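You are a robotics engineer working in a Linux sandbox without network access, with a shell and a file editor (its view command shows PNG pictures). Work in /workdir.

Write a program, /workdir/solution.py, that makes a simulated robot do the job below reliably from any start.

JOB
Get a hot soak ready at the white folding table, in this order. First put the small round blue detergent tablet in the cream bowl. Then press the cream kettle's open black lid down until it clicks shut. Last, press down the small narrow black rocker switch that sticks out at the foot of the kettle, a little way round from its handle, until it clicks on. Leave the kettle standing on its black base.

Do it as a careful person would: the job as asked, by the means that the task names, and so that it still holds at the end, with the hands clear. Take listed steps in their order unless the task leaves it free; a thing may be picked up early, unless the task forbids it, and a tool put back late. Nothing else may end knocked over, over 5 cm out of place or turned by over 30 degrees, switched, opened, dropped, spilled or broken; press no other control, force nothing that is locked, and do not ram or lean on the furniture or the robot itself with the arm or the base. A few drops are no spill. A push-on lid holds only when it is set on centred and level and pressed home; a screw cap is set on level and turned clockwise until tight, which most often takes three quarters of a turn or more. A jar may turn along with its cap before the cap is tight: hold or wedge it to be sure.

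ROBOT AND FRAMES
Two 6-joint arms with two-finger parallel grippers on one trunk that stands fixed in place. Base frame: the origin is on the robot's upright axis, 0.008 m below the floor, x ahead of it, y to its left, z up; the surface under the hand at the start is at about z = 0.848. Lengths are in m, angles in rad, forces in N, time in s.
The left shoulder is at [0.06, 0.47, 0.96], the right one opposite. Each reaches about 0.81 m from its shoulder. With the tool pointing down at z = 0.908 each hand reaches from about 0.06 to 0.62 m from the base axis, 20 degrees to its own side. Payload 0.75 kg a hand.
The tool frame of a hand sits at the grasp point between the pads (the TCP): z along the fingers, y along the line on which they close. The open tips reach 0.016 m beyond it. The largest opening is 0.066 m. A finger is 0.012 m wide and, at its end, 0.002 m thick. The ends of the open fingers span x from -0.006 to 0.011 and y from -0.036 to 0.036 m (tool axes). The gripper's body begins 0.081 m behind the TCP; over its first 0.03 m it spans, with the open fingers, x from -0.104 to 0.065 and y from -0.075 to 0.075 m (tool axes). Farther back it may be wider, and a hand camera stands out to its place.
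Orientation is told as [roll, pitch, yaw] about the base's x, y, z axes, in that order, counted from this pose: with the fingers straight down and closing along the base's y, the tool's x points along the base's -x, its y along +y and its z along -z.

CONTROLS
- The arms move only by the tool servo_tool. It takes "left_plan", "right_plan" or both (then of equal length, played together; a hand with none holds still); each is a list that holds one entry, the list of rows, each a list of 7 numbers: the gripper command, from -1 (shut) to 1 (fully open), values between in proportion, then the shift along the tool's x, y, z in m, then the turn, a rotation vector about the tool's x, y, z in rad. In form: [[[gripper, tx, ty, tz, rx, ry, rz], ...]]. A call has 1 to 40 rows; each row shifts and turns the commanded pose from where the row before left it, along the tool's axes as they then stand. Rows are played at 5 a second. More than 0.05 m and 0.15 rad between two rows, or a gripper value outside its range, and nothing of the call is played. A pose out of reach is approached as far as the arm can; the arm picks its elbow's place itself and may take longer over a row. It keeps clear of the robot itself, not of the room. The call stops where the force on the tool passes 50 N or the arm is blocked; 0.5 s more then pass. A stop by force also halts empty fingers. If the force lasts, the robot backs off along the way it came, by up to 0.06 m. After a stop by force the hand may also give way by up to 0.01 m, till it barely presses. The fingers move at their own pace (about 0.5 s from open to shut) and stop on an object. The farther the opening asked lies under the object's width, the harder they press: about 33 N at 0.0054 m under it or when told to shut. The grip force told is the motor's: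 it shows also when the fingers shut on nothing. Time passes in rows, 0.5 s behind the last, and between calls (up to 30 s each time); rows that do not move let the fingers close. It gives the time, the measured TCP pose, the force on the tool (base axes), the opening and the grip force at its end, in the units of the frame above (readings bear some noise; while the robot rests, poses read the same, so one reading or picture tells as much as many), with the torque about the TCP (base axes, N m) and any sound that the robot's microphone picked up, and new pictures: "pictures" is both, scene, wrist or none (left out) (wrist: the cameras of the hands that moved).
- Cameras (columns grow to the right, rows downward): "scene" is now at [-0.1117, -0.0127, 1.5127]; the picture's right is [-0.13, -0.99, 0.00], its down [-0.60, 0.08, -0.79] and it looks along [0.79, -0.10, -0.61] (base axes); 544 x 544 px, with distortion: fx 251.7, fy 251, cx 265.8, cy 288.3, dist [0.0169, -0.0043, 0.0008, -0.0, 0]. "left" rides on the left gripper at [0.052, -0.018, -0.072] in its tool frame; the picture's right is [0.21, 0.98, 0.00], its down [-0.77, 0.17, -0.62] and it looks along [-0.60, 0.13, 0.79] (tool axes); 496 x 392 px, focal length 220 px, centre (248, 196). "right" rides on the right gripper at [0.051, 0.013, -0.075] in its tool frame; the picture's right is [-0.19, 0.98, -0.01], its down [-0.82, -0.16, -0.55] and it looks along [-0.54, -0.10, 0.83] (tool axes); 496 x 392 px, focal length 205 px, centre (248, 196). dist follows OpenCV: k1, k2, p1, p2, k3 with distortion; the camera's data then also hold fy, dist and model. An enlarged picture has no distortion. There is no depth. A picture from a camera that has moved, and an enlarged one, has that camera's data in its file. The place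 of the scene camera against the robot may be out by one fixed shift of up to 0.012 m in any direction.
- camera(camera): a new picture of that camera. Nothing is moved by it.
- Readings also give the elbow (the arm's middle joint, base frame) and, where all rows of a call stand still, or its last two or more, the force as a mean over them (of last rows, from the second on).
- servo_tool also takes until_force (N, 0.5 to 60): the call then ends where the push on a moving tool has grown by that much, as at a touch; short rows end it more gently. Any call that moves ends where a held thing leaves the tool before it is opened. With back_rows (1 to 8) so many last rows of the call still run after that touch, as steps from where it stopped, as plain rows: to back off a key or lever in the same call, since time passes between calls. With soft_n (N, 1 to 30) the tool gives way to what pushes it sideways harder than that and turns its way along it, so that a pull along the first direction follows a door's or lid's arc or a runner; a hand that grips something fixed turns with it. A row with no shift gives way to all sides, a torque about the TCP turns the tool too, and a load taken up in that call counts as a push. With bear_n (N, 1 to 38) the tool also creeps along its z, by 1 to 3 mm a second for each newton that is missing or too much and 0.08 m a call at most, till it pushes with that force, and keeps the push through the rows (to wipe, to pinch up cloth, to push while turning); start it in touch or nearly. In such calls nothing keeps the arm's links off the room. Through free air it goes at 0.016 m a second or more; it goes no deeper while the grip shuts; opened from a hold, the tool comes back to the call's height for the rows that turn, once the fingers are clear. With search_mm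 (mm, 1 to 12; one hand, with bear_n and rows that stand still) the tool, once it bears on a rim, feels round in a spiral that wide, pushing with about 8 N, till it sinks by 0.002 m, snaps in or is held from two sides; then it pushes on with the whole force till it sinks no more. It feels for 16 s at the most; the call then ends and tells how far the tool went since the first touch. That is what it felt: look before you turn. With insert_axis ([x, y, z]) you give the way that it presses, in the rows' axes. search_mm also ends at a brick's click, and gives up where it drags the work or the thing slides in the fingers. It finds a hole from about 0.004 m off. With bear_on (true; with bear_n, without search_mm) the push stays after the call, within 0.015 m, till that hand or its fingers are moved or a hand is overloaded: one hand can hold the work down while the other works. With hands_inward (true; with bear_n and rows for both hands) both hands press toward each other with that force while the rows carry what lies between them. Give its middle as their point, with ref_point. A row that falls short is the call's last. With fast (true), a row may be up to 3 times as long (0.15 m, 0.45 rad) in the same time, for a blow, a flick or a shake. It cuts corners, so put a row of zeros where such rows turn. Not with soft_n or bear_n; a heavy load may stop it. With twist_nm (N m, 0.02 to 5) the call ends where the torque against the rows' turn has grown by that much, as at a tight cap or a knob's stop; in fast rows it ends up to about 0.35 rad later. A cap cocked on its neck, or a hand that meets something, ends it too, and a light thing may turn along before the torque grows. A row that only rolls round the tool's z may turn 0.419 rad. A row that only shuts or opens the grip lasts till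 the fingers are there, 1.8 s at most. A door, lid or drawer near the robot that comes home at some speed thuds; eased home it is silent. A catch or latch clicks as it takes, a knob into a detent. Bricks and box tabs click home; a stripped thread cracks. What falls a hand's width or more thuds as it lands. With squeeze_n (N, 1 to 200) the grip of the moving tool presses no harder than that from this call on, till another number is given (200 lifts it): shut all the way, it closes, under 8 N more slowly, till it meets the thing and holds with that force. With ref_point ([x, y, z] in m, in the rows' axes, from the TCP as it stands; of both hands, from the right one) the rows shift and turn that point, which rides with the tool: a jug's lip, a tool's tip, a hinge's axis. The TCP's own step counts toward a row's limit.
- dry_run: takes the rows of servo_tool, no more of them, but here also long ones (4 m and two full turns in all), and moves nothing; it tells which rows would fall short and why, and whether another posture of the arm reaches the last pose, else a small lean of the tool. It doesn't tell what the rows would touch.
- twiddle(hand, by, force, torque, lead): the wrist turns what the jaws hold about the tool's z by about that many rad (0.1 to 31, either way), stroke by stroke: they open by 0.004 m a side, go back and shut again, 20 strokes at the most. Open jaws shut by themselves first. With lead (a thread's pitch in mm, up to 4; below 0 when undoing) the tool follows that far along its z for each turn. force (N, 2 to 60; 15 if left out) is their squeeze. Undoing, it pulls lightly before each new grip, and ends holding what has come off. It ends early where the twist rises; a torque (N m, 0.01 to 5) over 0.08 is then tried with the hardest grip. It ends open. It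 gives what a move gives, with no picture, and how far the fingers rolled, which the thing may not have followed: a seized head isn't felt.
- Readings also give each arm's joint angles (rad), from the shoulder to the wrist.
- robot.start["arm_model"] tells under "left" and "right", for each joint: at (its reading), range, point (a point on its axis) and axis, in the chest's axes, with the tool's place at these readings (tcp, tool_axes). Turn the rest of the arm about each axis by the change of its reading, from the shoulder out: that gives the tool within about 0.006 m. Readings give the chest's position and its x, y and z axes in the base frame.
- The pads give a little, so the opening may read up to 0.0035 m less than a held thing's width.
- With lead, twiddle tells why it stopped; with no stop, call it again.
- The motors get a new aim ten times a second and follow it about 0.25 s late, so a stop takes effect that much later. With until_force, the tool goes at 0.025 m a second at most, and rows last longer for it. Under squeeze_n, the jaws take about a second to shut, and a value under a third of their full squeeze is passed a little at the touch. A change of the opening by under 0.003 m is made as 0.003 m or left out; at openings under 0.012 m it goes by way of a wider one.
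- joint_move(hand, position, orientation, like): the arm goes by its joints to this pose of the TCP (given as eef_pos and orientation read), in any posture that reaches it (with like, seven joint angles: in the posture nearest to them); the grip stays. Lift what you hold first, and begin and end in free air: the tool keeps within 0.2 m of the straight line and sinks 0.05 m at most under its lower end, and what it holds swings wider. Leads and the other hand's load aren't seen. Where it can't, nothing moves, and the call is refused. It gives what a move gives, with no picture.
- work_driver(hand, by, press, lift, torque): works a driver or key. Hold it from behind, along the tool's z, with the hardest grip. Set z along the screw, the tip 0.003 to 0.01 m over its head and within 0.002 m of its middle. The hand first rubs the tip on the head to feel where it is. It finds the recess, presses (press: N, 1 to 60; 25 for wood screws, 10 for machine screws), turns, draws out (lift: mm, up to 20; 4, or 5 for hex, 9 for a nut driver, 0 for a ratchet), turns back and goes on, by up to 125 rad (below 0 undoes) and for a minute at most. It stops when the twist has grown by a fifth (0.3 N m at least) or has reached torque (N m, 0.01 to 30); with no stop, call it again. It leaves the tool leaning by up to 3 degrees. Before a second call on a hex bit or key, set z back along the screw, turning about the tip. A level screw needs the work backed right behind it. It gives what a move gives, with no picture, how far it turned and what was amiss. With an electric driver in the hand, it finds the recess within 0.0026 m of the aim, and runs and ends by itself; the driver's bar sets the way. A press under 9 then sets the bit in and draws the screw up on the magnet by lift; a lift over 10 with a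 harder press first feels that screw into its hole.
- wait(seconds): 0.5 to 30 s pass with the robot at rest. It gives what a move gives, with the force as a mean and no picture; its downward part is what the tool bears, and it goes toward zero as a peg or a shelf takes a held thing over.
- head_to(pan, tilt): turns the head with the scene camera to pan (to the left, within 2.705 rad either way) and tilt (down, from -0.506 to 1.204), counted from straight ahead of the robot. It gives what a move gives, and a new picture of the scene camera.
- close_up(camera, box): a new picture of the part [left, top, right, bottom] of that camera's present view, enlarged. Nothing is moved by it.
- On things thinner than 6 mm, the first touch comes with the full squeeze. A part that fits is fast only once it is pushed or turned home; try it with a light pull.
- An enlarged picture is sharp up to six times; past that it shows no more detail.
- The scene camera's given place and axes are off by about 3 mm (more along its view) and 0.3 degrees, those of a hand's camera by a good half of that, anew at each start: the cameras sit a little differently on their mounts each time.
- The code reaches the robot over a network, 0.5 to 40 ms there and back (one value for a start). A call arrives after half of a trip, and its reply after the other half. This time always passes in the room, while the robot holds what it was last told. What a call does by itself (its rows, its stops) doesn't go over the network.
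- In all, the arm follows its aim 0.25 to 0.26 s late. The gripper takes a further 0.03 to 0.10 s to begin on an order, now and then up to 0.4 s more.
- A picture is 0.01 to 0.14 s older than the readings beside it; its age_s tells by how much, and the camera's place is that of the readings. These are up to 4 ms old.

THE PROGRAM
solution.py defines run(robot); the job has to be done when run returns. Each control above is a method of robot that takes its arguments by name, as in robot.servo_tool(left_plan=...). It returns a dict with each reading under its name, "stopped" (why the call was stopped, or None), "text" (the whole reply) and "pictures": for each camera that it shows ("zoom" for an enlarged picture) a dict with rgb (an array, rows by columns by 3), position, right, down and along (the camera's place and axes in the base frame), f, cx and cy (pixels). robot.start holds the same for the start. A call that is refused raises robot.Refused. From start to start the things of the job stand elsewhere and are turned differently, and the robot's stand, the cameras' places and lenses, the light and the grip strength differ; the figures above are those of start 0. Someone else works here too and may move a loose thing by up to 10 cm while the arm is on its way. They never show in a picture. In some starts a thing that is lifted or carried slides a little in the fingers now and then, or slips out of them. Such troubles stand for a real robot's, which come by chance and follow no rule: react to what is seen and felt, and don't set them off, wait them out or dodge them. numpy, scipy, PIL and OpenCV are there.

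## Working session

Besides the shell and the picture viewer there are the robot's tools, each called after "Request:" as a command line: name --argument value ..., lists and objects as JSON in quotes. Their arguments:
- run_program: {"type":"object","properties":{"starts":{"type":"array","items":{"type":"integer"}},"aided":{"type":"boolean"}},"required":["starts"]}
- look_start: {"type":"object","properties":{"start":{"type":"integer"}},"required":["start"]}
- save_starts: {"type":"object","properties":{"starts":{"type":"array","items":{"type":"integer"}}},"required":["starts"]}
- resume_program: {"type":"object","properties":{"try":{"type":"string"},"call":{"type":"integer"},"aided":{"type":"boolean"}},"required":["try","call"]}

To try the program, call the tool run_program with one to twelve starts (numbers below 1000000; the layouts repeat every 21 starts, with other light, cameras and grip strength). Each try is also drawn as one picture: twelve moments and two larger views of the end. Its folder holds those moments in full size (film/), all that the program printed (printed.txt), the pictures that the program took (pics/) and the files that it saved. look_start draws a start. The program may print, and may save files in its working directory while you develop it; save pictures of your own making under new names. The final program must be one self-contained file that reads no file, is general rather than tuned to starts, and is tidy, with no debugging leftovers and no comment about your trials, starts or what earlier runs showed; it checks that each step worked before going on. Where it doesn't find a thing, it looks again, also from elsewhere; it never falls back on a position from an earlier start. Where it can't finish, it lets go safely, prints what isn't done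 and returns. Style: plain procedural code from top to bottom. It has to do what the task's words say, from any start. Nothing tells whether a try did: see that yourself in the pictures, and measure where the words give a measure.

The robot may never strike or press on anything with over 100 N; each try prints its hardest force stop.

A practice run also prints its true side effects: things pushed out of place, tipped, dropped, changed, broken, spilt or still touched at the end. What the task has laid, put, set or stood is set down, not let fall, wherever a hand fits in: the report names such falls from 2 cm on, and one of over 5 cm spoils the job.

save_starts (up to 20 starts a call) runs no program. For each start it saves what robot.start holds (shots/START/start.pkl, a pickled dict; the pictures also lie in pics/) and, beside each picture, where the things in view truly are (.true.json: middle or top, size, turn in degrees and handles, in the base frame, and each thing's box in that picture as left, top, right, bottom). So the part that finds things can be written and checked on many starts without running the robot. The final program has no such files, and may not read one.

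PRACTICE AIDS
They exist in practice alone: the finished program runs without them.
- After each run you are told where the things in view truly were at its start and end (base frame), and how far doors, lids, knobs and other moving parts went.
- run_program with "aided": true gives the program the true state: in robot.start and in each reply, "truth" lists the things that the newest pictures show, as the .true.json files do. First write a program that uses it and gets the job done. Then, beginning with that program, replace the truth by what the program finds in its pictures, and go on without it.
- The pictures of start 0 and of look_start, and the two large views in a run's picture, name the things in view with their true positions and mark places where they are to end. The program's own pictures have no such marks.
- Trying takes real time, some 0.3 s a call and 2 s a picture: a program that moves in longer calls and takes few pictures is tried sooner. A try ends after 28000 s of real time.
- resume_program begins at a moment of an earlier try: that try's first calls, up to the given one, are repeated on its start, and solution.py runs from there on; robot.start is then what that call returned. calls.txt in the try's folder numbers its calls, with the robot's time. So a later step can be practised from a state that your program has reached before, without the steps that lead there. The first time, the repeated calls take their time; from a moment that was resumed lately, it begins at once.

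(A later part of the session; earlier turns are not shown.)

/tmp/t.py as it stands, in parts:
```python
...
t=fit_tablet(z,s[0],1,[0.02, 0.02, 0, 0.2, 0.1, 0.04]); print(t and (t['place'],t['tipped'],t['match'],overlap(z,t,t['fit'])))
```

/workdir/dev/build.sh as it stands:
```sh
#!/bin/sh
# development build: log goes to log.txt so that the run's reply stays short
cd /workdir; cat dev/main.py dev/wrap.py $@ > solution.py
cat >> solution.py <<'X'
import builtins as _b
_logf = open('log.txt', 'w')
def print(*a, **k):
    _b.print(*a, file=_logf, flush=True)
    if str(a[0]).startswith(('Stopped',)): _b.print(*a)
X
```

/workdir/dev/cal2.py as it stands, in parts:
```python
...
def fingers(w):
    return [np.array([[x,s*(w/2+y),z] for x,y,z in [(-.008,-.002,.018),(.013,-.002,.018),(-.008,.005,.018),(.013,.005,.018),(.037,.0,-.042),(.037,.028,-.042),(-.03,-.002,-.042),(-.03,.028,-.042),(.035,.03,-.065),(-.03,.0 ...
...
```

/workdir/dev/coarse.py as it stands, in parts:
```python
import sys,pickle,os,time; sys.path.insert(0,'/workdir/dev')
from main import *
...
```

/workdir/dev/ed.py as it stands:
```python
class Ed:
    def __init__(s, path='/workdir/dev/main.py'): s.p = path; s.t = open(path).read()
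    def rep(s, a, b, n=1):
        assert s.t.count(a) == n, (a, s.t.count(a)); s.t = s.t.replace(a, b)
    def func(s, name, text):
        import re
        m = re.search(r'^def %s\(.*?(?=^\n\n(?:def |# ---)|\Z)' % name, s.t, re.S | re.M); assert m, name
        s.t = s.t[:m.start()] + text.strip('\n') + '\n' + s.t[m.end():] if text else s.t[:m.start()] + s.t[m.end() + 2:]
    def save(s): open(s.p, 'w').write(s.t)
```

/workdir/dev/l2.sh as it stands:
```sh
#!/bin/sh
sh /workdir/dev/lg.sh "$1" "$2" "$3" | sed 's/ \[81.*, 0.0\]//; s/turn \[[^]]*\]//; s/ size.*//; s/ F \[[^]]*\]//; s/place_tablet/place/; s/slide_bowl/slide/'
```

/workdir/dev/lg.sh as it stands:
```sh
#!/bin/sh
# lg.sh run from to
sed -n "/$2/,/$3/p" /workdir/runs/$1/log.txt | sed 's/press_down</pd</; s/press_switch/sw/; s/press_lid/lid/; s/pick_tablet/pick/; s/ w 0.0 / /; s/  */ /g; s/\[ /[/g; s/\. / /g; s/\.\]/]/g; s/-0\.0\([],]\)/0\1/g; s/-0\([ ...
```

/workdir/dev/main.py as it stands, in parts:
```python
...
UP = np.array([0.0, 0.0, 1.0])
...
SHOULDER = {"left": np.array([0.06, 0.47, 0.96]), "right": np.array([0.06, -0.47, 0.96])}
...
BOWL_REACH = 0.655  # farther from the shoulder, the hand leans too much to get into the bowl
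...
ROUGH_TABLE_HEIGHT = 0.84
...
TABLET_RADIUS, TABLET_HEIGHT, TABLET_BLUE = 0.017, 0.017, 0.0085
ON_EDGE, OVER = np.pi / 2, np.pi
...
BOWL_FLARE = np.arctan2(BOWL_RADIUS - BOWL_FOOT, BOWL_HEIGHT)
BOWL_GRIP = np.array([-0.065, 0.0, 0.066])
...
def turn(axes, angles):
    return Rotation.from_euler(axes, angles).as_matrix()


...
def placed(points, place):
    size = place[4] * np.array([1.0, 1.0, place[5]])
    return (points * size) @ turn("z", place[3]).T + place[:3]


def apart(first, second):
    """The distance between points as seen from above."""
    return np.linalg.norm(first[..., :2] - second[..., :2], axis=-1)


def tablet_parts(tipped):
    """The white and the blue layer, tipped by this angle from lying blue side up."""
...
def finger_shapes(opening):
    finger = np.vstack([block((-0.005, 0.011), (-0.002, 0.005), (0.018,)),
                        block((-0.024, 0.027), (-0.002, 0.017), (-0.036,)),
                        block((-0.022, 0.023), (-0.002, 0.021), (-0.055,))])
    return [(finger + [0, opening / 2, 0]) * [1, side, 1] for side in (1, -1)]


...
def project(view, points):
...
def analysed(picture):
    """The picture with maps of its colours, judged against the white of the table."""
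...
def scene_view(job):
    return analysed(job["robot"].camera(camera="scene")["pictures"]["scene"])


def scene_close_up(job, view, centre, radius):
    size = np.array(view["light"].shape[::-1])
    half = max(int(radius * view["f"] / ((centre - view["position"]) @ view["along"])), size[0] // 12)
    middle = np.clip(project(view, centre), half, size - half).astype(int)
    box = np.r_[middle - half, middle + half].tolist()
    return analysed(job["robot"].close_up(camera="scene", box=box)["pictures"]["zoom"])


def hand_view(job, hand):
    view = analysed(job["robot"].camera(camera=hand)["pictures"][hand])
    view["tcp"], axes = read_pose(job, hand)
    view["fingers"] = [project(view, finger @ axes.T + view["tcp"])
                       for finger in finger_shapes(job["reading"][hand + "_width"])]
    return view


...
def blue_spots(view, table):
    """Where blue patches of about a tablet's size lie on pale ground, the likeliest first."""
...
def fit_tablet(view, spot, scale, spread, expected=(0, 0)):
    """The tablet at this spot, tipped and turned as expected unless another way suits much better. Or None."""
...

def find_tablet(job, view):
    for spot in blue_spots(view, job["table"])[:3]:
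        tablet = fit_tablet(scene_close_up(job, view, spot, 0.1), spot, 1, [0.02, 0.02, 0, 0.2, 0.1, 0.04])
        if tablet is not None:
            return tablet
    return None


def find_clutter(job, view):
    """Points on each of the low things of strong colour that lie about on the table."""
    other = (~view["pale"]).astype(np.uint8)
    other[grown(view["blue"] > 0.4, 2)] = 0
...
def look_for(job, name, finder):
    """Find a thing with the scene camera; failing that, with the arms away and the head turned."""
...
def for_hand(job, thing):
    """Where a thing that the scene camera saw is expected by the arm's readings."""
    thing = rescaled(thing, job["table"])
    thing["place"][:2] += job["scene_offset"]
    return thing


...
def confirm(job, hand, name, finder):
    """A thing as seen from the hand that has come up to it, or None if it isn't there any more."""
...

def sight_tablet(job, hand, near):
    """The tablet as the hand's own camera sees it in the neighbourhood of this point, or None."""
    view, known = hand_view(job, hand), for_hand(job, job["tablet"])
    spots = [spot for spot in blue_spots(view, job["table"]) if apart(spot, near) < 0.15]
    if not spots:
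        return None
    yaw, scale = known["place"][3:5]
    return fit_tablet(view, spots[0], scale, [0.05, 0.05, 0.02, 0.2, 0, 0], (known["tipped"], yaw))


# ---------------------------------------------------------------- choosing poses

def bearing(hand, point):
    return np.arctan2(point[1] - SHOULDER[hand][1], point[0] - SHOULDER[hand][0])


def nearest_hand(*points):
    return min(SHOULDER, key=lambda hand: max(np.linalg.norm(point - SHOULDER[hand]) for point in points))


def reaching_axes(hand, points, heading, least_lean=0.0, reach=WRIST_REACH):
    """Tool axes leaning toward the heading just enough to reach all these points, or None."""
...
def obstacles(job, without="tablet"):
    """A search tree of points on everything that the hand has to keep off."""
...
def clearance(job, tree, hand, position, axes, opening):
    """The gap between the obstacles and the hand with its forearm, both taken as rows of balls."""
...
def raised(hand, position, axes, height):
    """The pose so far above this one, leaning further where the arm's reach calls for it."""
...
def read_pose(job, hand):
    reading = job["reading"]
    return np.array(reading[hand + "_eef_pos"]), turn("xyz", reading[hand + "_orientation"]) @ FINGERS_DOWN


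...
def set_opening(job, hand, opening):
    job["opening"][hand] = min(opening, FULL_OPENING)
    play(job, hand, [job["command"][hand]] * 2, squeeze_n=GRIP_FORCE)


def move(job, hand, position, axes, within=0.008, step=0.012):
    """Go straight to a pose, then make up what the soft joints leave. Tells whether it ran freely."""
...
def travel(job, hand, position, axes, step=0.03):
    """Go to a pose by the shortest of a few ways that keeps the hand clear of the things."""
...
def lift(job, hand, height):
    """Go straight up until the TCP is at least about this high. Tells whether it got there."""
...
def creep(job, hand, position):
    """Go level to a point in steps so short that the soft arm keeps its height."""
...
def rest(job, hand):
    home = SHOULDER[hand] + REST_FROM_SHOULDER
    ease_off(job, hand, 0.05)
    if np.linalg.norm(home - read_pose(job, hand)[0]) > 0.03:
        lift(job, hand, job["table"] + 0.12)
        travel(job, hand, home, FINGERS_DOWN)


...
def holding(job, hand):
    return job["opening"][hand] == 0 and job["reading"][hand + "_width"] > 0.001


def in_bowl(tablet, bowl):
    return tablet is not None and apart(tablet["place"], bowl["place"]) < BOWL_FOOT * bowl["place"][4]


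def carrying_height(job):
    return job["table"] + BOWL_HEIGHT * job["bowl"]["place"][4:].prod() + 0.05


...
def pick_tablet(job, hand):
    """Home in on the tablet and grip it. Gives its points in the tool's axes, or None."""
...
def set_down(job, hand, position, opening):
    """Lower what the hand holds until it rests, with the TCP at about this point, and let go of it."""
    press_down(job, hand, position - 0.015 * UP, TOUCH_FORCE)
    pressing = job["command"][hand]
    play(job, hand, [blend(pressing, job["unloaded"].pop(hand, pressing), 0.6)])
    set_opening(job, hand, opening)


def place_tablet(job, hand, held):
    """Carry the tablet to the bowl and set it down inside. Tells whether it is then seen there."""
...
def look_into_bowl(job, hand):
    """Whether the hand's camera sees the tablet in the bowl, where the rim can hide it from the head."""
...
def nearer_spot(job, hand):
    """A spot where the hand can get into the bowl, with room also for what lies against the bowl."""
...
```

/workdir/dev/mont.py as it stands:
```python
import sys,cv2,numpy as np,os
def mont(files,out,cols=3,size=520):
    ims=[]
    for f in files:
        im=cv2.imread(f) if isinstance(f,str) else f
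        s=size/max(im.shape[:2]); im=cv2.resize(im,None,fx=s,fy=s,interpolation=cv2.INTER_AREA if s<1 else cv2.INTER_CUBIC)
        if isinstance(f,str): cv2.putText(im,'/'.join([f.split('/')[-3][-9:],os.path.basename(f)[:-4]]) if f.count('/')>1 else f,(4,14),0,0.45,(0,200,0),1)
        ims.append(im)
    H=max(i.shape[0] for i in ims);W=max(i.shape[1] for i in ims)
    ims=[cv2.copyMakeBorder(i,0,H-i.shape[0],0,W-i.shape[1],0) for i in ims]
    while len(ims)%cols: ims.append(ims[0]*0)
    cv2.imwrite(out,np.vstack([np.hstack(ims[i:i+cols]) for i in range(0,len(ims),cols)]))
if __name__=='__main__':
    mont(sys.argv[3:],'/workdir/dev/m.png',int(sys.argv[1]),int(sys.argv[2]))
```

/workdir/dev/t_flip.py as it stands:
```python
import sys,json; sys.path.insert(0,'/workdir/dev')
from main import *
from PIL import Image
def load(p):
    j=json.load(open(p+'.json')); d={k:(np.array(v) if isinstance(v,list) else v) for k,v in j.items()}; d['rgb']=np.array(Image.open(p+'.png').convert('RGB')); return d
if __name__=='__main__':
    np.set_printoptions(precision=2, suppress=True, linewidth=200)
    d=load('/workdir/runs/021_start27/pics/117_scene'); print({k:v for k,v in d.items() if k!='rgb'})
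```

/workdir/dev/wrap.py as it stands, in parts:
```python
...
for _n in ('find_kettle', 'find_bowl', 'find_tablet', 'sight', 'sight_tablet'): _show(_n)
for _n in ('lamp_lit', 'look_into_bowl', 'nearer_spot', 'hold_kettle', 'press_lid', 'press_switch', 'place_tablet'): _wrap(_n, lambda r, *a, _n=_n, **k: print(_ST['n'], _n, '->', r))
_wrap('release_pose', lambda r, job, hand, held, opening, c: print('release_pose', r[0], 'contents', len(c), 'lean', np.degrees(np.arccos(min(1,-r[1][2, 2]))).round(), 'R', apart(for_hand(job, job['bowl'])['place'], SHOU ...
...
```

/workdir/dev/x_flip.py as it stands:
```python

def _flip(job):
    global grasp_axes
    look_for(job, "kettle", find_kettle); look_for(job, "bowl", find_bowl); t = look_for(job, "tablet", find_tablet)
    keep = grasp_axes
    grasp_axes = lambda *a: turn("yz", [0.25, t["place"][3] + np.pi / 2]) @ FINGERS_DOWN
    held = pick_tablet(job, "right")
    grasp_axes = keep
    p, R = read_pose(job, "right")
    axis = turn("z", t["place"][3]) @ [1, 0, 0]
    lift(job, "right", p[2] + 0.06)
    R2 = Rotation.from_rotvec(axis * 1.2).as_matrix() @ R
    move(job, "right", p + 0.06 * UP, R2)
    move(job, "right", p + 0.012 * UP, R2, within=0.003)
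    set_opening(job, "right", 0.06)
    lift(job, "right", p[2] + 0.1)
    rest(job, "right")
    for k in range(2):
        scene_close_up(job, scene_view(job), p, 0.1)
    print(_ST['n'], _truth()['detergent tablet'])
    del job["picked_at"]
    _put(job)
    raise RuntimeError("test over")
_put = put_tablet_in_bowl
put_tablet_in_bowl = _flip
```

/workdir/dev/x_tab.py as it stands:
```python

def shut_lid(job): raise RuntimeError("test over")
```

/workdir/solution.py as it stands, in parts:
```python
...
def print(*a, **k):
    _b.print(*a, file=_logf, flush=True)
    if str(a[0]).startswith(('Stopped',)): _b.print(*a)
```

```bash
cd /workdir && cat > /tmp/e.py <<'E'
import sys,re; sys.path.insert(0,'/workdir/dev')
from ed import Ed
e=Ed()
e.func('scene_view','''
def take_view(job, camera, box=None):
    """A new picture from a camera, or of this part of its view. A hand's camera also sees the fingers."""
    if box is None:
        picture = job["robot"].camera(camera=camera)["pictures"][camera]
    else:
        picture = job["robot"].close_up(camera=camera, box=box)["pictures"]["zoom"]
    view = dict(analysed(picture), camera=camera)
    if camera != "scene":
        view["tcp"], axes = read_pose(job, camera)
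        view["fingers"] = [project(view, finger @ axes.T + view["tcp"])
                           for finger in finger_shapes(job["reading"][camera + "_width"])]
    return view
''')
e.func('hand_view','')
e.func('scene_close_up','''
def close_up(job, view, centre, radius):
    size = np.array(view["light"].shape[::-1])
    half = int(np.clip(radius * view["f"] / ((centre - view["position"]) @ view["along"]), size[0] / 12, size[1] / 2))
    middle = np.clip(project(view, centre), half, size - half).astype(int)
    return take_view(job, view["camera"], np.r_[middle - half, middle + half].tolist())
''')
e.t=e.t.replace('scene_close_up(','close_up(').replace('scene_view(job)','take_view(job, "scene")').replace('hand_view(job, hand)','take_view(job, hand)')
e.func('find_tablet','''
def find_tablet(job, view):
    """An overturned tablet shows only a thin blue band, so enlarged parts of the view are searched too."""
    for side in (None, -0.2, 0.2, -0.6, 0.6):
        part = view if side is None else close_up(job, view, np.array([0.5, side, job["table"]]), 0.27)
        for spot in blue_spots(part, job["table"])[:3]:
            tablet = fit_tablet(close_up(job, view, spot, 0.1), spot, 1, [0.02, 0.02, 0, 0.2, 0.1, 0.04])
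            if tablet is not None:
                return tablet
    return None
''')
e.func('sight_tablet','''
def sight_tablet(job, hand, near):
    """The tablet as the hand's own camera sees it in the neighbourhood of this place, or None."""
    view, known = take_view(job, hand), for_hand(job, job["tablet"])
    yaw, scale = known["place"][3:5]
    for enlarge in (False, True):
        part = close_up(job, view, near[:3], 0.055) if enlarge else view
        for spot in [spot for spot in blue_spots(part, job["table"]) if apart(spot, near) < 0.15][:2]:
            tablet = fit_tablet(part, spot, scale, [0.05, 0.05, 0.02, 0.2, 0, 0], (known["tipped"], yaw))
            if tablet is not None:
                return tablet
    return None
''')
e.save()
E
python /tmp/e.py; sed -i 's/scene_close_up/close_up/g; s/scene_view(job)/take_view(job, "scene")/g' dev/x_flip.py; sh dev/build.sh dev/x_tab.py; grep -n "close_up\|take_view" dev/main.py; cat dev/coarse.py | tail -22
```

```text
168:def take_view(job, camera, box=None):
173:        picture = job["robot"].close_up(camera=camera, box=box)["pictures"]["zoom"]
182:def close_up(job, view, centre, radius):
186:    return take_view(job, view["camera"], np.r_[middle - half, middle + half].tolist())
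321:        kettle = fit_kettle(close_up(job, view, spot + 0.15 * UP, 0.22), spot)
340:        close = without_kettle(job, close_up(job, view, spot + 0.04 * UP, 0.22))
383:        part = view if side is None else close_up(job, view, np.array([0.5, side, job["table"]]), 0.27)
385:            tablet = fit_tablet(close_up(job, view, spot, 0.1), spot, 1, [0.02, 0.02, 0, 0.2, 0.1, 0.04])
414:    thing = finder(job, take_view(job, "scene"))
420:            thing = finder(job, take_view(job, "scene"))
445:    view = take_view(job, hand)
457:    again = finder(job, take_view(job, "scene"))
465:    view, known = take_view(job, hand), for_hand(job, job["tablet"])
468:        part = close_up(job, view, near[:3], 0.055) if enlarge else view
902:        view = take_view(job, "scene")
1037:    close = close_up(job, take_view(job, "scene"), spot, 0.1)
import main
from truth import layout_truth
np.set_printoptions(precision=3,suppress=True,linewidth=200)
L=layout_truth()
class Fake:
    def __init__(s,v): s.v=v
    def close_up(s,camera,box):
        v=s.v; z=544/(box[2]-box[0]); K=np.array([[v['f'],0,v['cx']-.5],[0,v.get('fy',v['f']),v['cy']-.5],[0,0,1]])
        o={k:v[k] for k in('position','right','down','along')}; o.update(f=v['f']*z,cx=(v['cx']-box[0])*z,cy=(v['cy']-box[1])*z)
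        m=cv2.initUndistortRectifyMap(K,v.get('dist'),None,np.array([[o['f'],0,o['cx']-.5],[0,o['f'],o['cy']-.5],[0,0,1]]),(544,544),cv2.CV_32FC1)
        o['rgb']=cv2.remap(v['rgb'],*m,cv2.INTER_CUBIC); return {'pictures':{'zoom':o}}
spots=[]
bs=main.likely_spots
def bs2(*a): r=bs(*a); spots.append(r[0]); return r
main.likely_spots=bs2
for i in sorted(map(int,os.listdir('shots')))[int(sys.argv[1]):int(sys.argv[2])]:
    s=pickle.load(open(f'shots/{i}/start.pkl','rb')); v=analysed(s['pictures']['scene']); T=L[i%21]; z=T['detergent tablet']['foot_top_z'][0]
    job=dict(robot=Fake(v),table=z); t=time.time()
    lid=T['kettle lid']; yaw=np.arctan2(lid['axis'][0],-lid['axis'][1]); sc=(lid['pivot'][2]-z)/.218
    kp=np.r_[np.array(lid['pivot'])-placed(LID_HINGE,np.r_[0,0,0,yaw,sc,1]),yaw,sc,1]
    k=find_kettle(job,v); job['kettle']=dict(place=kp,parts=kettle_parts(LID_OPEN)); b=find_bowl(job,v); tb=(blue_spots(v,z)+[None])[0]
    print(i,v.get('model'),'kettle',np.round((spots[-2]-kp[:3])[:2]*1000),k and (round(k['match'],2),round(np.degrees(k['place'][3]-yaw),1)),'bowl',spots[-1][:2],'R',np.linalg.norm((spots[-1]-SHOULDER['right'])[:2]).round(3),'tab',None if tb is None else np.round((tb-T['detergent tablet']['centre'])[:2]*1000),round(time.time()-t,1))
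```

Request:
resume_program --try "021_start27" --call 98 --aided true

```text
start 27: the program ran to its end; ended at 148 s after 99 calls; force stops 0; side effects: starch bowl was pushed out of place; picture: runs/022_start27/film.png
truly, at the start (base frame, m): detergent tablet middle [0.428, -0.336, 0.85], turned -40.0 degrees; kettle lid middle [0.5, 0.078, 1.119], turned to 81.8 degrees (shut 0.0, open 82.0); kettle switch middle [0.49, 0.176, 0.88], turned to 0.0 degrees (shut 0.0, open 14.0)
truly, at the end (base frame, m): detergent tablet middle [0.412, -0.317, 0.85], turned 22.0 degrees; kettle lid middle [0.5, 0.078, 1.119], turned to 81.8 degrees (shut 0.0, open 82.0); kettle switch middle [0.49, 0.176, 0.88], turned to 0.0 degrees (shut 0.0, open 14.0)
truly, parts that move: kettle lid turns from 0 (shut) to 82 (open) degrees: 81.8 at the start, 81.8 to 81.8 on the way, 81.8 at the end; kettle switch turns from 0 (shut) to 14 (open) degrees: 0 at the start, 0 to 0 on the way, 0 at the end
Stopped: the tablet could not be brought into the bowl. Not done: put the tablet in the bowl; shut the kettle's lid; switch the kettle on
```

```bash
cd /workdir && sh dev/l2.sh 022_start27 'find_tablet' 'cpu' | head -50; ls runs/022_start27/pics | grep png | sed -n '15,40p' | tr '\n' ' '; python dev/showfits.py 4 400 022_start27
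```

```text
9 find_tablet blue: [0.4176 -0.3156 0.84 0.0159 0.9141 0.9764]  match 1.00 TIPPED 3.1 ERR [6 1 -1]
 10 94.3 r travel<pick [0.4136 -0.3178 0.9831] err [-6 -3 5] lean 0 L -2 w 0.0549
12 sight_tablet: None last match 0.16
 13 97.0 r travel<rest [0.3006 -0.4711 1.1556] err [1 -1 -4] lean 1 L -7 w 0.0549
15 find_kettle black: [0.558 0.0861 0.84 0.0749 1.0085 1.0064]  match 0.89 lid 1.4 ERR sw [6 1 0] hinge [5 3 1]
17 find_bowl cream: [0.6187 -0.2251 0.84 0 0.9999 0.9992]  match 0.97 
21 find_tablet blue: [0.4176 -0.3156 0.84 0.037 0.9149 0.9762]  match 1.00 TIPPED 3.1 ERR [6 1 -1]
 22 101.7 r travel<pick [0.4141 -0.3174 0.9831] err [-6 -3 5] lean 0 L -1 w 0.0549
24 sight_tablet: None last match 0.14
 25 104.3 r travel<rest [0.3016 -0.4695 1.155 ] err [2 1 -5] lean 1 L -8 w 0.0549
27 find_kettle black: [0.558 0.0861 0.84 0.0752 1.0087 1.0062]  match 0.87 lid 1.4 ERR sw [6 1 0] hinge [5 3 1]
29 find_bowl cream: [0.6189 -0.2252 0.84 0 1.0007 0.9975]  match 0.96 
33 find_tablet blue: [0.4176 -0.3156 0.84 0.0129 0.9144 0.9758]  match 1.00 TIPPED 3.1 ERR [6 1 -1]
 34 109.0 r travel<pick [0.4141 -0.3197 0.984 ] err [-6 -5 6] lean 0 L -2 w 0.0549
36 sight_tablet: None last match 0.15
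 37 111.6 r travel<rest [0.3013 -0.4709 1.1581] err [1 -1 -2] lean 1 L -8 w 0.0549
39 find_kettle black: [0.558 0.0861 0.84 0.075 1.0086 1.0065]  match 0.89 lid 1.4 ERR sw [6 1 0] hinge [5 3 1]
41 find_bowl cream: [0.6188 -0.2251 0.84 0 1.0008 0.9985]  match 0.96 
45 find_tablet blue: [0.4176 -0.3156 0.84 0.0324 0.9147 0.9766]  match 1.00 TIPPED 3.1 ERR [6 1 -1]
 46 116.2 r travel<pick [0.414 -0.3183 0.983 ] err [-6 -4 5] lean 0 L -3 w 0.0549
48 sight_tablet: None last match 0.14
 49 118.8 r travel<rest [0.3017 -0.47 1.157 ] err [2 0 -3] lean 1 L -7 w 0.0549
51 find_kettle black: [0.558 0.0861 0.84 0.0749 1.0085 1.0063]  match 0.89 lid 1.4 ERR sw [6 1 0] hinge [5 3 1]
53 find_bowl cream: [0.6188 -0.2252 0.84 0 0.9997 0.9994]  match 0.96 
57 find_tablet blue: [0.4176 -0.3156 0.84 0.0404 0.9161 0.976 ]  match 1.00 TIPPED 3.1 ERR [6 1 -1]
 58 123.4 r travel<pick [0.4136 -0.3176 0.9829] err [-6 -3 5] lean 0 L -2 w 0.0549
60 sight_tablet: None last match 0.16
 61 126.1 r travel<rest [0.3014 -0.4695 1.1578] err [1 1 -2] lean 1 L -7 w 0.0549
63 find_kettle black: [0.558 0.0861 0.84 0.075 1.0087 1.0061]  match 0.89 lid 1.4 ERR sw [6 1 0] hinge [5 3 1]
65 find_bowl cream: [0.6187 -0.2251 0.84 0 0.9998 0.9999]  match 0.97 
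69 find_tablet blue: [0.4176 -0.3156 0.84 0.0122 0.9158 0.9754]  match 1.00 TIPPED 3.1 ERR [6 1 -1]
 70 130.9 r travel<pick [0.4138 -0.3184 0.9839] err [-6 -4 6] lean 1 L -2 w 0.0549
72 sight_tablet: None last match 0.16
 73 133.5 r travel<rest [0.3014 -0.47 1.156 ] err [1 0 -4] lean 1 L -8 w 0.0549
75 find_kettle black: [0.558 0.0861 0.84 0.0749 1.0086 1.0062]  match 0.89 lid 1.4 ERR sw [6 1 0] hinge [5 3 1]
77 find_bowl cream: [0.6188 -0.2251 0.84 0 1.0001 0.9997]  match 0.96 
81 find_tablet blue: [0.4176 -0.3156 0.84 0.0082 0.9147 0.9757]  match 1.00 TIPPED 3.1 ERR [6 1 -1]
 82 138.3 r travel<pick [0.4137 -0.3178 0.9831] err [-6 -3 5] lean 0 L -3 w 0.0549
84 sight_tablet: None last match 0.15
 85 140.9 r travel<rest [0.3003 -0.4679 1.156 ] err [0 2 -4] lean 1 L -8 w 0.0549
87 find_kettle black: [0.558 0.0862 0.84 0.0753 1.0088 1.0061]  match 0.87 lid 1.4 ERR sw [6 1 0] hinge [5 3 1]
89 find_bowl cream: [0.6188 -0.2251 0.84 0 1.0008 0.9981]  match 0.94 
93 find_tablet blue: [0.4176 -0.3156 0.84 0.0135 0.9133 0.9761]  match 1.00 TIPPED 3.1 ERR [6 1 -1]
 94 145.6 r travel<pick [0.4131 -0.3177 0.9833] err [-7 -3 5] lean 0 L -3 w 0.0549
96 sight_tablet: None last match 0.14
 97 148.2 r travel<rest [0.3004 -0.4708 1.1565] err [0 -1 -3] lean 1 L -8 w 0.0549
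Stopped: the tablet could not be brought into the bowl Not done: put the tablet in the bowl; shut the kettle's lid; switch the kettle on
cpu 18.4
133_zoom.png 134_scene.png 135_zoom.png 136_scene.png 137_scene.png 138_zoom.png 139_zoom.png 141_right.png 142_zoom.png 145_scene.png 146_zoom.png 147_scene.png 148_zoom.png 149_scene.png 150_scene.png 151_zoom.png 152_zoom.png 154_right.png 155_zoom.png 158_scene.png 159_zoom.png 160_scene.png 161_zoom.png 162_scene.png 163_scene.png 164_zoom.png Traceback (most recent call last):
  File "/workdir/dev/showfits.py", line 21, in <module>
    mont(ims,'/workdir/dev/m.png',int(sys.argv[1]),int(sys.argv[2]))
    ~~~~^^^^^^^^^^^^^^^^^^^^^^^^^^^^^^^^^^^^^^^^^^^^^^^^^^^^^^^^^^^^
  File "/workdir/dev/mont.py", line 9, in mont
    H=max(i.shape[0] for i in ims);W=max(i.shape[1] for i in ims)
ValueError: max() iterable argument is empty
```

View /workdir/dev/m.png

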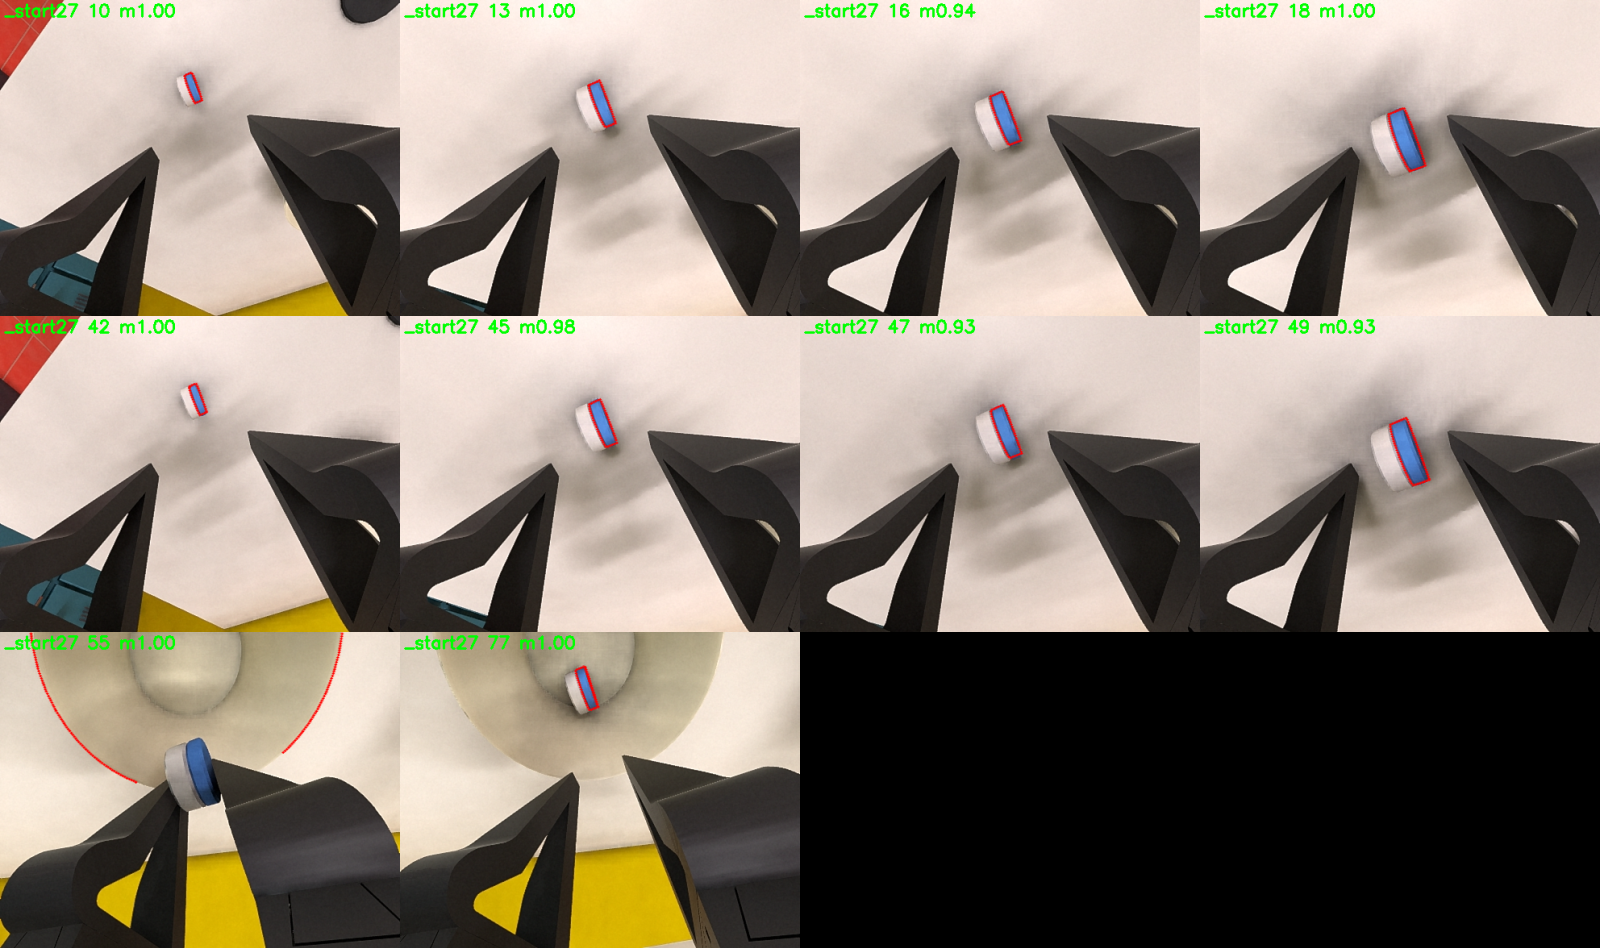

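```bash
cd /workdir && cat > /tmp/t.py <<'E'
import sys; sys.path.insert(0,'/workdir/dev')
from t_flip import *
from mont import mont
ims=[]
for n in ('141_right','142_zoom'):
    v=analysed(load('/workdir/runs/022_start27/pics/'+n)); print(v['rgb'].shape, v['blue'].max(), (v['blue']>0.3).sum(), v['f'])
    ims+=[v['rgb'][:,:,::-1].copy(), cv2.cvtColor((v['blue']*255).astype(np.uint8),cv2.COLOR_GRAY2BGR)]
mont(ims,'/workdir/dev/m.png',4,400)
E
python /tmp/t.py
```

```text
(392, 496, 3) 0.25067437 0 226.1
(392, 496, 3) 1.0 441 738.6
```

View /workdir/dev/m.png

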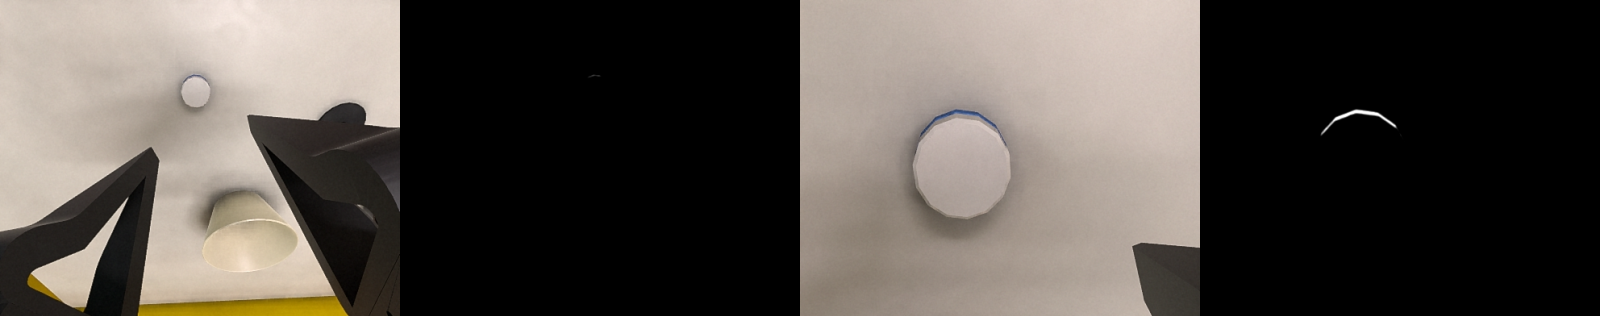

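```bash
cd /workdir && cat > /tmp/e.py <<'E'
import sys,re; sys.path.insert(0,'/workdir/dev')
from ed import Ed
e=Ed()
e.rep("if not 0.03 < size < 3","if not 0.01 < size < 3")
e.rep('''    best, best_score = None, 0.45
''','''    away = (spot - view["position"]) * [1, 1, 0] / apart(spot, view["position"])
    best, best_score = None, 0.45
''')
e.rep('''        tablet = dict(parts=tablet_parts(tipped), colour="blue", place=np.r_[spot, yaw, scale, 1], tipped=tipped)
''','''        foot = spot + TABLET_RADIUS * away if tipped == OVER else spot
        tablet = dict(parts=tablet_parts(tipped), colour="blue", place=np.r_[foot, yaw, scale, 1], tipped=tipped)
''')
e.save()
E
python /tmp/e.py; sh dev/build.sh dev/x_tab.py
```

```text
(no output)
```

Request:
resume_program --try "021_start27" --call 98 --aided true

```text
start 27: the program ran to its end; ended at 129 s after 43 calls; force stops 0; side effects: starch bowl was pushed out of place; picture: runs/023_start27/film.png
truly, at the start (base frame, m): detergent tablet middle [0.428, -0.336, 0.85], turned -40.0 degrees; kettle lid middle [0.5, 0.078, 1.119], turned to 81.8 degrees (shut 0.0, open 82.0); kettle switch middle [0.49, 0.176, 0.88], turned to 0.0 degrees (shut 0.0, open 14.0)
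truly, at the end (base frame, m): detergent tablet middle [0.633, -0.226, 0.854], turned 26.0 degrees; kettle lid middle [0.5, 0.078, 1.119], turned to 81.8 degrees (shut 0.0, open 82.0); kettle switch middle [0.49, 0.176, 0.88], turned to 0.0 degrees (shut 0.0, open 14.0)
truly, parts that move: kettle lid turns from 0 (shut) to 82 (open) degrees: 81.8 at the start, 81.8 to 81.8 on the way, 81.8 at the end; kettle switch turns from 0 (shut) to 14 (open) degrees: 0 at the start, 0 to 0 on the way, 0 at the end
Stopped: test over. Not done: shut the kettle's lid; switch the kettle on
```

```bash
cd /workdir && sh dev/l2.sh 023_start27 'find_tablet' 'cpu' | grep -v 'pd<' | head -50; python dev/showfits.py 4 400 023_start27
```

```text
9 find_tablet blue: [0.4176 -0.3156 0.84 0.0043 0.9135 0.9778]  match 1.00 TIPPED 3.1 ERR [6 1 -1]
 10 94.2 r travel<pick [0.4133 -0.3179 0.9832] err [-7 -3 5] lean 0 L -2 w 0.0549
12 sight_tablet blue: [0.4128 -0.3257 0.844 0.0322 0.9135 1 ]  match 0.94 TIPPED 3.1 ERR [1 -9 3]
 13 97.0 r move<pick [0.4196 -0.3219 0.9194] err [-2 -1 9] lean 1 L 6 w 0.0549
 14 97.7 r move<pick [0.4162 -0.3242 0.9149] err [-2 -1 4] lean 0 L 5 w 0.0549
15 sight_tablet blue: [0.4158 -0.3249 0.8425 0.0174 0.908 1 ]  match 0.95 TIPPED 3.1 ERR [4 -8 2]
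 16 99.7 r move<pick [0.4181 -0.3236 0.8916] err [-2 0 9] lean 1 L 4 w 0.0549 tab-tcp [-6 7 -42] foot 0.841 tilt 180
 17 100.5 r move<pick [0.4188 -0.3235 0.8867] err [-1 0 8] lean 0 L 6 w 0.0549 tab-tcp [-7 7 -37] foot 0.841 tilt 180
18 sight_tablet blue: [0.4159 -0.3227 0.8393 0.019 0.9101 1 ]  match 0.97 TIPPED 3.1 ERR [4 -6 -2]
 19 102.5 r move<pick [0.4193 -0.3233 0.8618] err [0 -1 9] lean 1 L 7 w 0.0549 tab-tcp [-7 6 -12] foot 0.841 tilt 180
20 sight_tablet blue: [0.415 -0.3212 0.8411 0.0001 0.9144 1 ]  match 0.98 TIPPED 3.1 ERR [3 -4 0]
 21 105.7 r set_opening<pick [0.418 -0.3231 0.8594] err [-1 -1 6] lean 1 L 2 w 0.0301 tab-tcp [-3 1 -9] foot 0.841 tilt 180
release_pose [0.0143 0.0048 0.025 ] contents 0 lean 10.0 R 0.606 gap 0.0119
 22 108.1 r lift<place [0.4161 -0.323 0.9543] err [-3 -1 -9] lean 2 L -8 w 0.0298 tab-tcp [-4 2 -13] foot 0.931 tilt 177
 23 109.0 r lift<place [0.4164 -0.3229 0.9708] err [-3 -1 -9] lean 2 L -8 w 0.0298 tab-tcp [-4 2 -13] foot 0.948 tilt 177
 24 112.0 r travel<place [0.6266 -0.23 0.9689] err [-5 -3 4] lean 16 L -6 w 0.0298 tab-tcp [0 1 -18] foot 0.938 tilt 166
25 sight cream: [0.6216 -0.2303 0.836 0.0009 1.0001 0.9994]  match 0.89 ERR [7 -2 -5]
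27 find_bowl cream: [0.6196 -0.2251 0.8393 0 1.0007 1.002 ]  match 0.90 ERR [5 3 -2]
release_pose [0.0143 0.0048 0.025 ] contents 0 lean 10.0 R 0.606 gap 0.0119
 28 114.2 r move<place [0.6367 -0.2252 0.9326] err [-4 -2 5] lean 15 L -6 w 0.0298 tab-tcp [-1 0 -19] foot 0.902 tilt 167
 29 115.6 r move<place [0.6378 -0.2247 0.8922] err [-2 -2 6] lean 12 L 5 w 0.0298 tab-tcp [-1 1 -18] foot 0.862 tilt 170
 36 120.7 r set_down<place [0.6352 -0.2255 0.8747] err [-3 -2 1] lean 11 L -6 w 0.0298 tab-tcp [-1 1 -19] foot 0.846 tilt 175
 37 121.8 r set_opening<set_down [0.6352 -0.2258 0.875 ] err [-3 -2 1] lean 11 L 2 w 0.0418 tab-tcp [-2 0 -21] foot 0.845 tilt 180
 38 123.7 r lift<place [0.6357 -0.225 0.9446] err [-2 -1 -24] lean 16 L -5 w 0.0418
 39 124.7 r lift<place [0.6367 -0.2244 0.971 ] err [-1 -1 -23] lean 19 L 1 w 0.0418
40 sight_tablet blue: [0.6386 -0.2321 0.8409 -0.0032 0.9144 1 ]  match 0.96 TIPPED 3.1 ERR [6 -6 -4]
40 place -> True
 41 129.3 r travel<rest [0.3016 -0.4705 1.1617] err [2 -1 2] lean 0 L -1 w 0.0418
Done: put the tablet in the bowl
Stopped: test over Not done: shut the kettle's lid; switch the kettle on
cpu 8.4
```

View /workdir/dev/m.png

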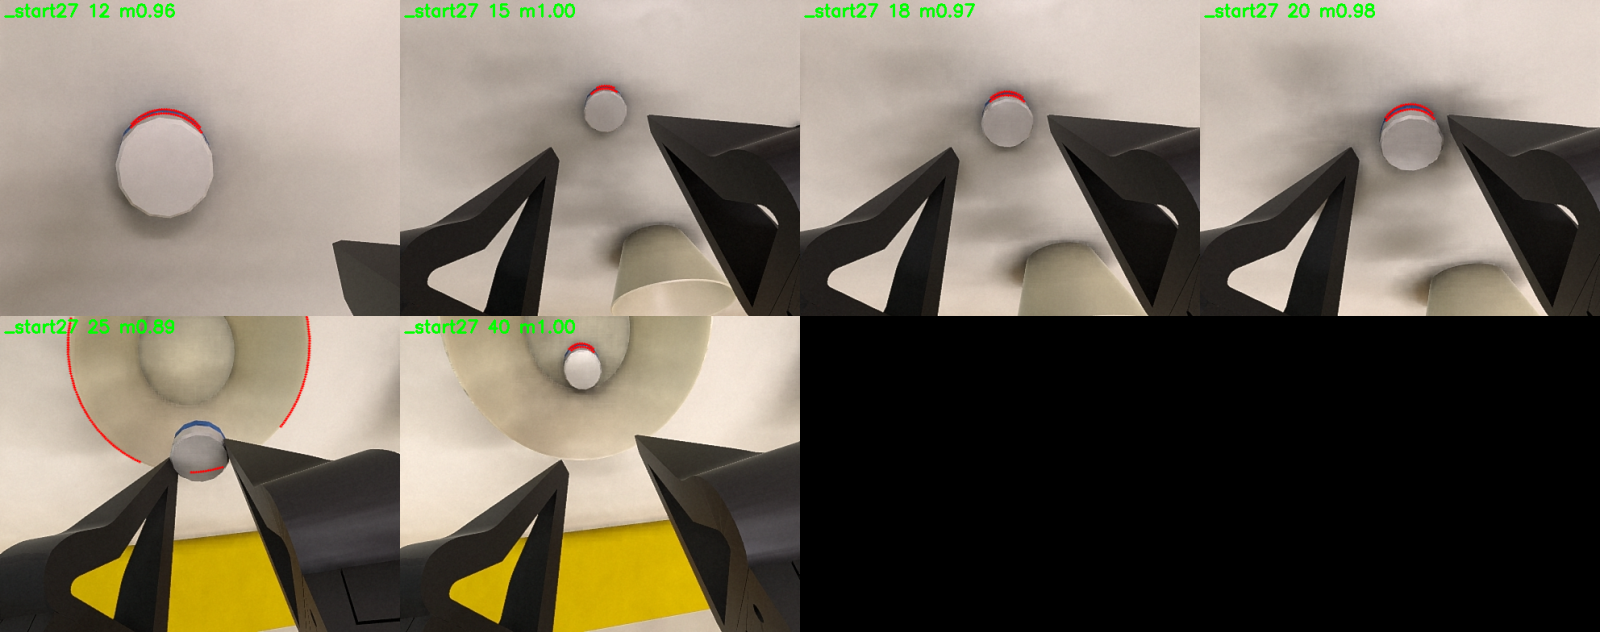

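```bash
cd /workdir && cat > /tmp/e.py <<'E'
import sys,re; sys.path.insert(0,'/workdir/dev')
from ed import Ed
e=Ed()
e.rep('''def nearer_spot(job, hand):
    """A spot where the hand can get into the bowl, with room also for what lies against the bowl."""''',
'''def way_nearer(job, hand):
    """The bowl's way to a spot where the hand can get into it, with room also for what lies against it."""''')
e.rep('best, best_score = job["bowl"]["place"][:3] + way, score','best, best_score = way, score')
e.func('slide_bowl','''
def slide_bowl(job, hand, way):
    """Take the bowl by its near rim and slide it this way over the table. Keeps count of how far it went."""
    before = job["bowl"]
    place = for_hand(job, before)["place"]
    rim = placed(turn("z", bearing(hand, place)) @ BOWL_GRIP, place)
    axes = reaching_axes(hand, [rim + 0.01 * UP, rim + way + 0.01 * UP], bearing(hand, place), BOWL_FLARE)
    if axes is None:
        raise RuntimeError("the bowl is out of reach")
    tree = obstacles(job, without="bowl")
    axes = max((axes @ turn("z", roll) for roll in (np.pi / 2, -np.pi / 2)),
               key=lambda rolled: min(clearance(job, tree, hand, point, rolled, 0.05) for point in (rim, rim + way)))
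    standoff = -0.05 * axes[:, 2]
    opening = job["opening"][hand] = 0.045
    arrived = travel(job, hand, *raised(hand, rim + standoff, axes, 0.04))
    bowl = confirm(job, hand, "bowl", find_bowl) if arrived else None
    if bowl is None:
        rest(job, hand)
        return
    rim = rim + bowl["place"][:3] - place[:3]
    if move(job, hand, rim + standoff, axes) and move(job, hand, rim, axes, within=0.004):
        set_opening(job, hand, 0)
        start = read_pose(job, hand)[0]
        creep(job, hand, start + way + 0.006 * UP)
        if holding(job, hand):
            set_down(job, hand, start + way, opening)
            job["bowl"] = dict(before, place=before["place"] + np.r_[way, 0, 0, 0])
        set_opening(job, hand, opening)
    move(job, hand, read_pose(job, hand)[0] + standoff, axes)
    rest(job, hand)
    job["bowl_slid"] += look_for(job, "bowl", find_bowl)["place"][:3] - before["place"][:3]
''')
e.func('return_bowl','''
def return_bowl(job):
    for _ in range(3):
        if np.linalg.norm(job["bowl_slid"]) > 0.025:
            bowl = look_for(job, "bowl", find_bowl)
            slide_bowl(job, nearest_hand(bowl["place"][:3]), -job["bowl_slid"])
    if np.linalg.norm(job["bowl_slid"]) > 0.04:
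        print("Not done: put the bowl back in its place")
''')
e.func('let_go','')
e.func('put_tablet_in_bowl','''
def let_go(job, hand):
    """Put back what the hand still holds, and take the hand away."""
    if holding(job, hand) and "picked_at" in job:
        position, axes = job["picked_at"]
        lift(job, hand, carrying_height(job))
        travel(job, hand, *raised(hand, position, axes, carrying_height(job) - position[2]))
        move(job, hand, *raised(hand, position, axes, 0.03))
        set_down(job, hand, position, job["reading"][hand + "_width"] + 0.02)
    rest(job, hand)


def work_on_tablet(job):
    """See how things stand and do what comes next. Tells whether the tablet is now in the bowl."""
    look_for(job, "kettle", find_kettle)
    bowl = look_for(job, "bowl", find_bowl)
    view = take_view(job, "scene")
    job["clutter"] = find_clutter(job, view)
    if "picked_at" in job and find_tablet(job, view) is None and look_into_bowl(job):
        return True
    tablet = look_for(job, "tablet", find_tablet)
    if in_bowl(tablet, bowl):
        return True
    hand = nearest_hand(tablet["place"][:3], bowl["place"][:3])
    if apart(for_hand(job, bowl)["place"], SHOULDER[hand]) > BOWL_REACH:
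        slide_bowl(job, hand, way_nearer(job, hand))
        return False
    held = pick_tablet(job, hand)
    done = held is not None and place_tablet(job, hand, held)
    let_go(job, hand)
    return done


def put_tablet_in_bowl(job):
    try:
        if not any(work_on_tablet(job) for _ in range(8)):
            raise RuntimeError("the tablet could not be brought into the bowl")
    finally:
        for hand in SHOULDER:
            let_go(job, hand)
        return_bowl(job)
''')
e.rep('''def look_into_bowl(job, hand):''','''def look_into_bowl(job):''')
e.rep('''    bowl = for_hand(job, job["bowl"])
    position, axes = bowl''','''    bowl = for_hand(job, job["bowl"])
    hand = nearest_hand(bowl["place"][:3])
    position, axes = bowl''')
e.rep('''    job = dict(robot=robot, reading=robot.start, clicked=False, table=ROUGH_TABLE_HEIGHT,
               scene_offset=np.zeros(2), clutter=[], command={}, unloaded={}, opening={}, lens={})''',
'''    job = dict(robot=robot, reading=robot.start, clicked=False, table=ROUGH_TABLE_HEIGHT, scene_offset=np.zeros(2),
               bowl_slid=np.zeros(3), clutter=[], command={}, unloaded={}, opening={}, lens={})''')
e.rep('''        for hand in SHOULDER:
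            let_go(job, hand)
''','''        for hand in SHOULDER:
            let_go(job, hand)
''',2)
assert e.t.endswith("            let_go(job, hand)\n"); e.t=e.t[:-len("let_go(job, hand)\n")]+"rest(job, hand)\n"
e.save()
E
python /tmp/e.py; sed -i "s/'nearer_spot'/'way_nearer'/" dev/wrap.py; sh dev/build.sh; python -c "import solution"; sed -n '/^def return_bowl/,/^def lid_point/p' dev/main.py
```

```text
def return_bowl(job):
    for _ in range(3):
        if np.linalg.norm(job["bowl_slid"]) > 0.025:
            bowl = look_for(job, "bowl", find_bowl)
            slide_bowl(job, nearest_hand(bowl["place"][:3]), -job["bowl_slid"])
    if np.linalg.norm(job["bowl_slid"]) > 0.04:
        print("Not done: put the bowl back in its place")


def let_go(job, hand):
    """Put back what the hand still holds, and take the hand away."""
    if holding(job, hand) and "picked_at" in job:
        position, axes = job["picked_at"]
        lift(job, hand, carrying_height(job))
        travel(job, hand, *raised(hand, position, axes, carrying_height(job) - position[2]))
        move(job, hand, *raised(hand, position, axes, 0.03))
        set_down(job, hand, position, job["reading"][hand + "_width"] + 0.02)
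    rest(job, hand)


def work_on_tablet(job):
    """See how things stand and do what comes next. Tells whether the tablet is now in the bowl."""
    look_for(job, "kettle", find_kettle)
    bowl = look_for(job, "bowl", find_bowl)
    view = take_view(job, "scene")
    job["clutter"] = find_clutter(job, view)
    if "picked_at" in job and find_tablet(job, view) is None and look_into_bowl(job):
        return True
    tablet = look_for(job, "tablet", find_tablet)
    if in_bowl(tablet, bowl):
        return True
    hand = nearest_hand(tablet["place"][:3], bowl["place"][:3])
    if apart(for_hand(job, bowl)["place"], SHOULDER[hand]) > BOWL_REACH:
        slide_bowl(job, hand, way_nearer(job, hand))
        return False
    held = pick_tablet(job, hand)
    done = held is not None and place_tablet(job, hand, held)
    let_go(job, hand)
    return done


def put_tablet_in_bowl(job):
    try:
        if not any(work_on_tablet(job) for _ in range(8)):
            raise RuntimeError("the tablet could not be brought into the bowl")
    finally:
        for hand in SHOULDER:
            let_go(job, hand)
        return_bowl(job)


# ---------------------------------------------------------------- the kettle

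def lid_point(kettle, hand, spot, gap, angle=0.0):
```

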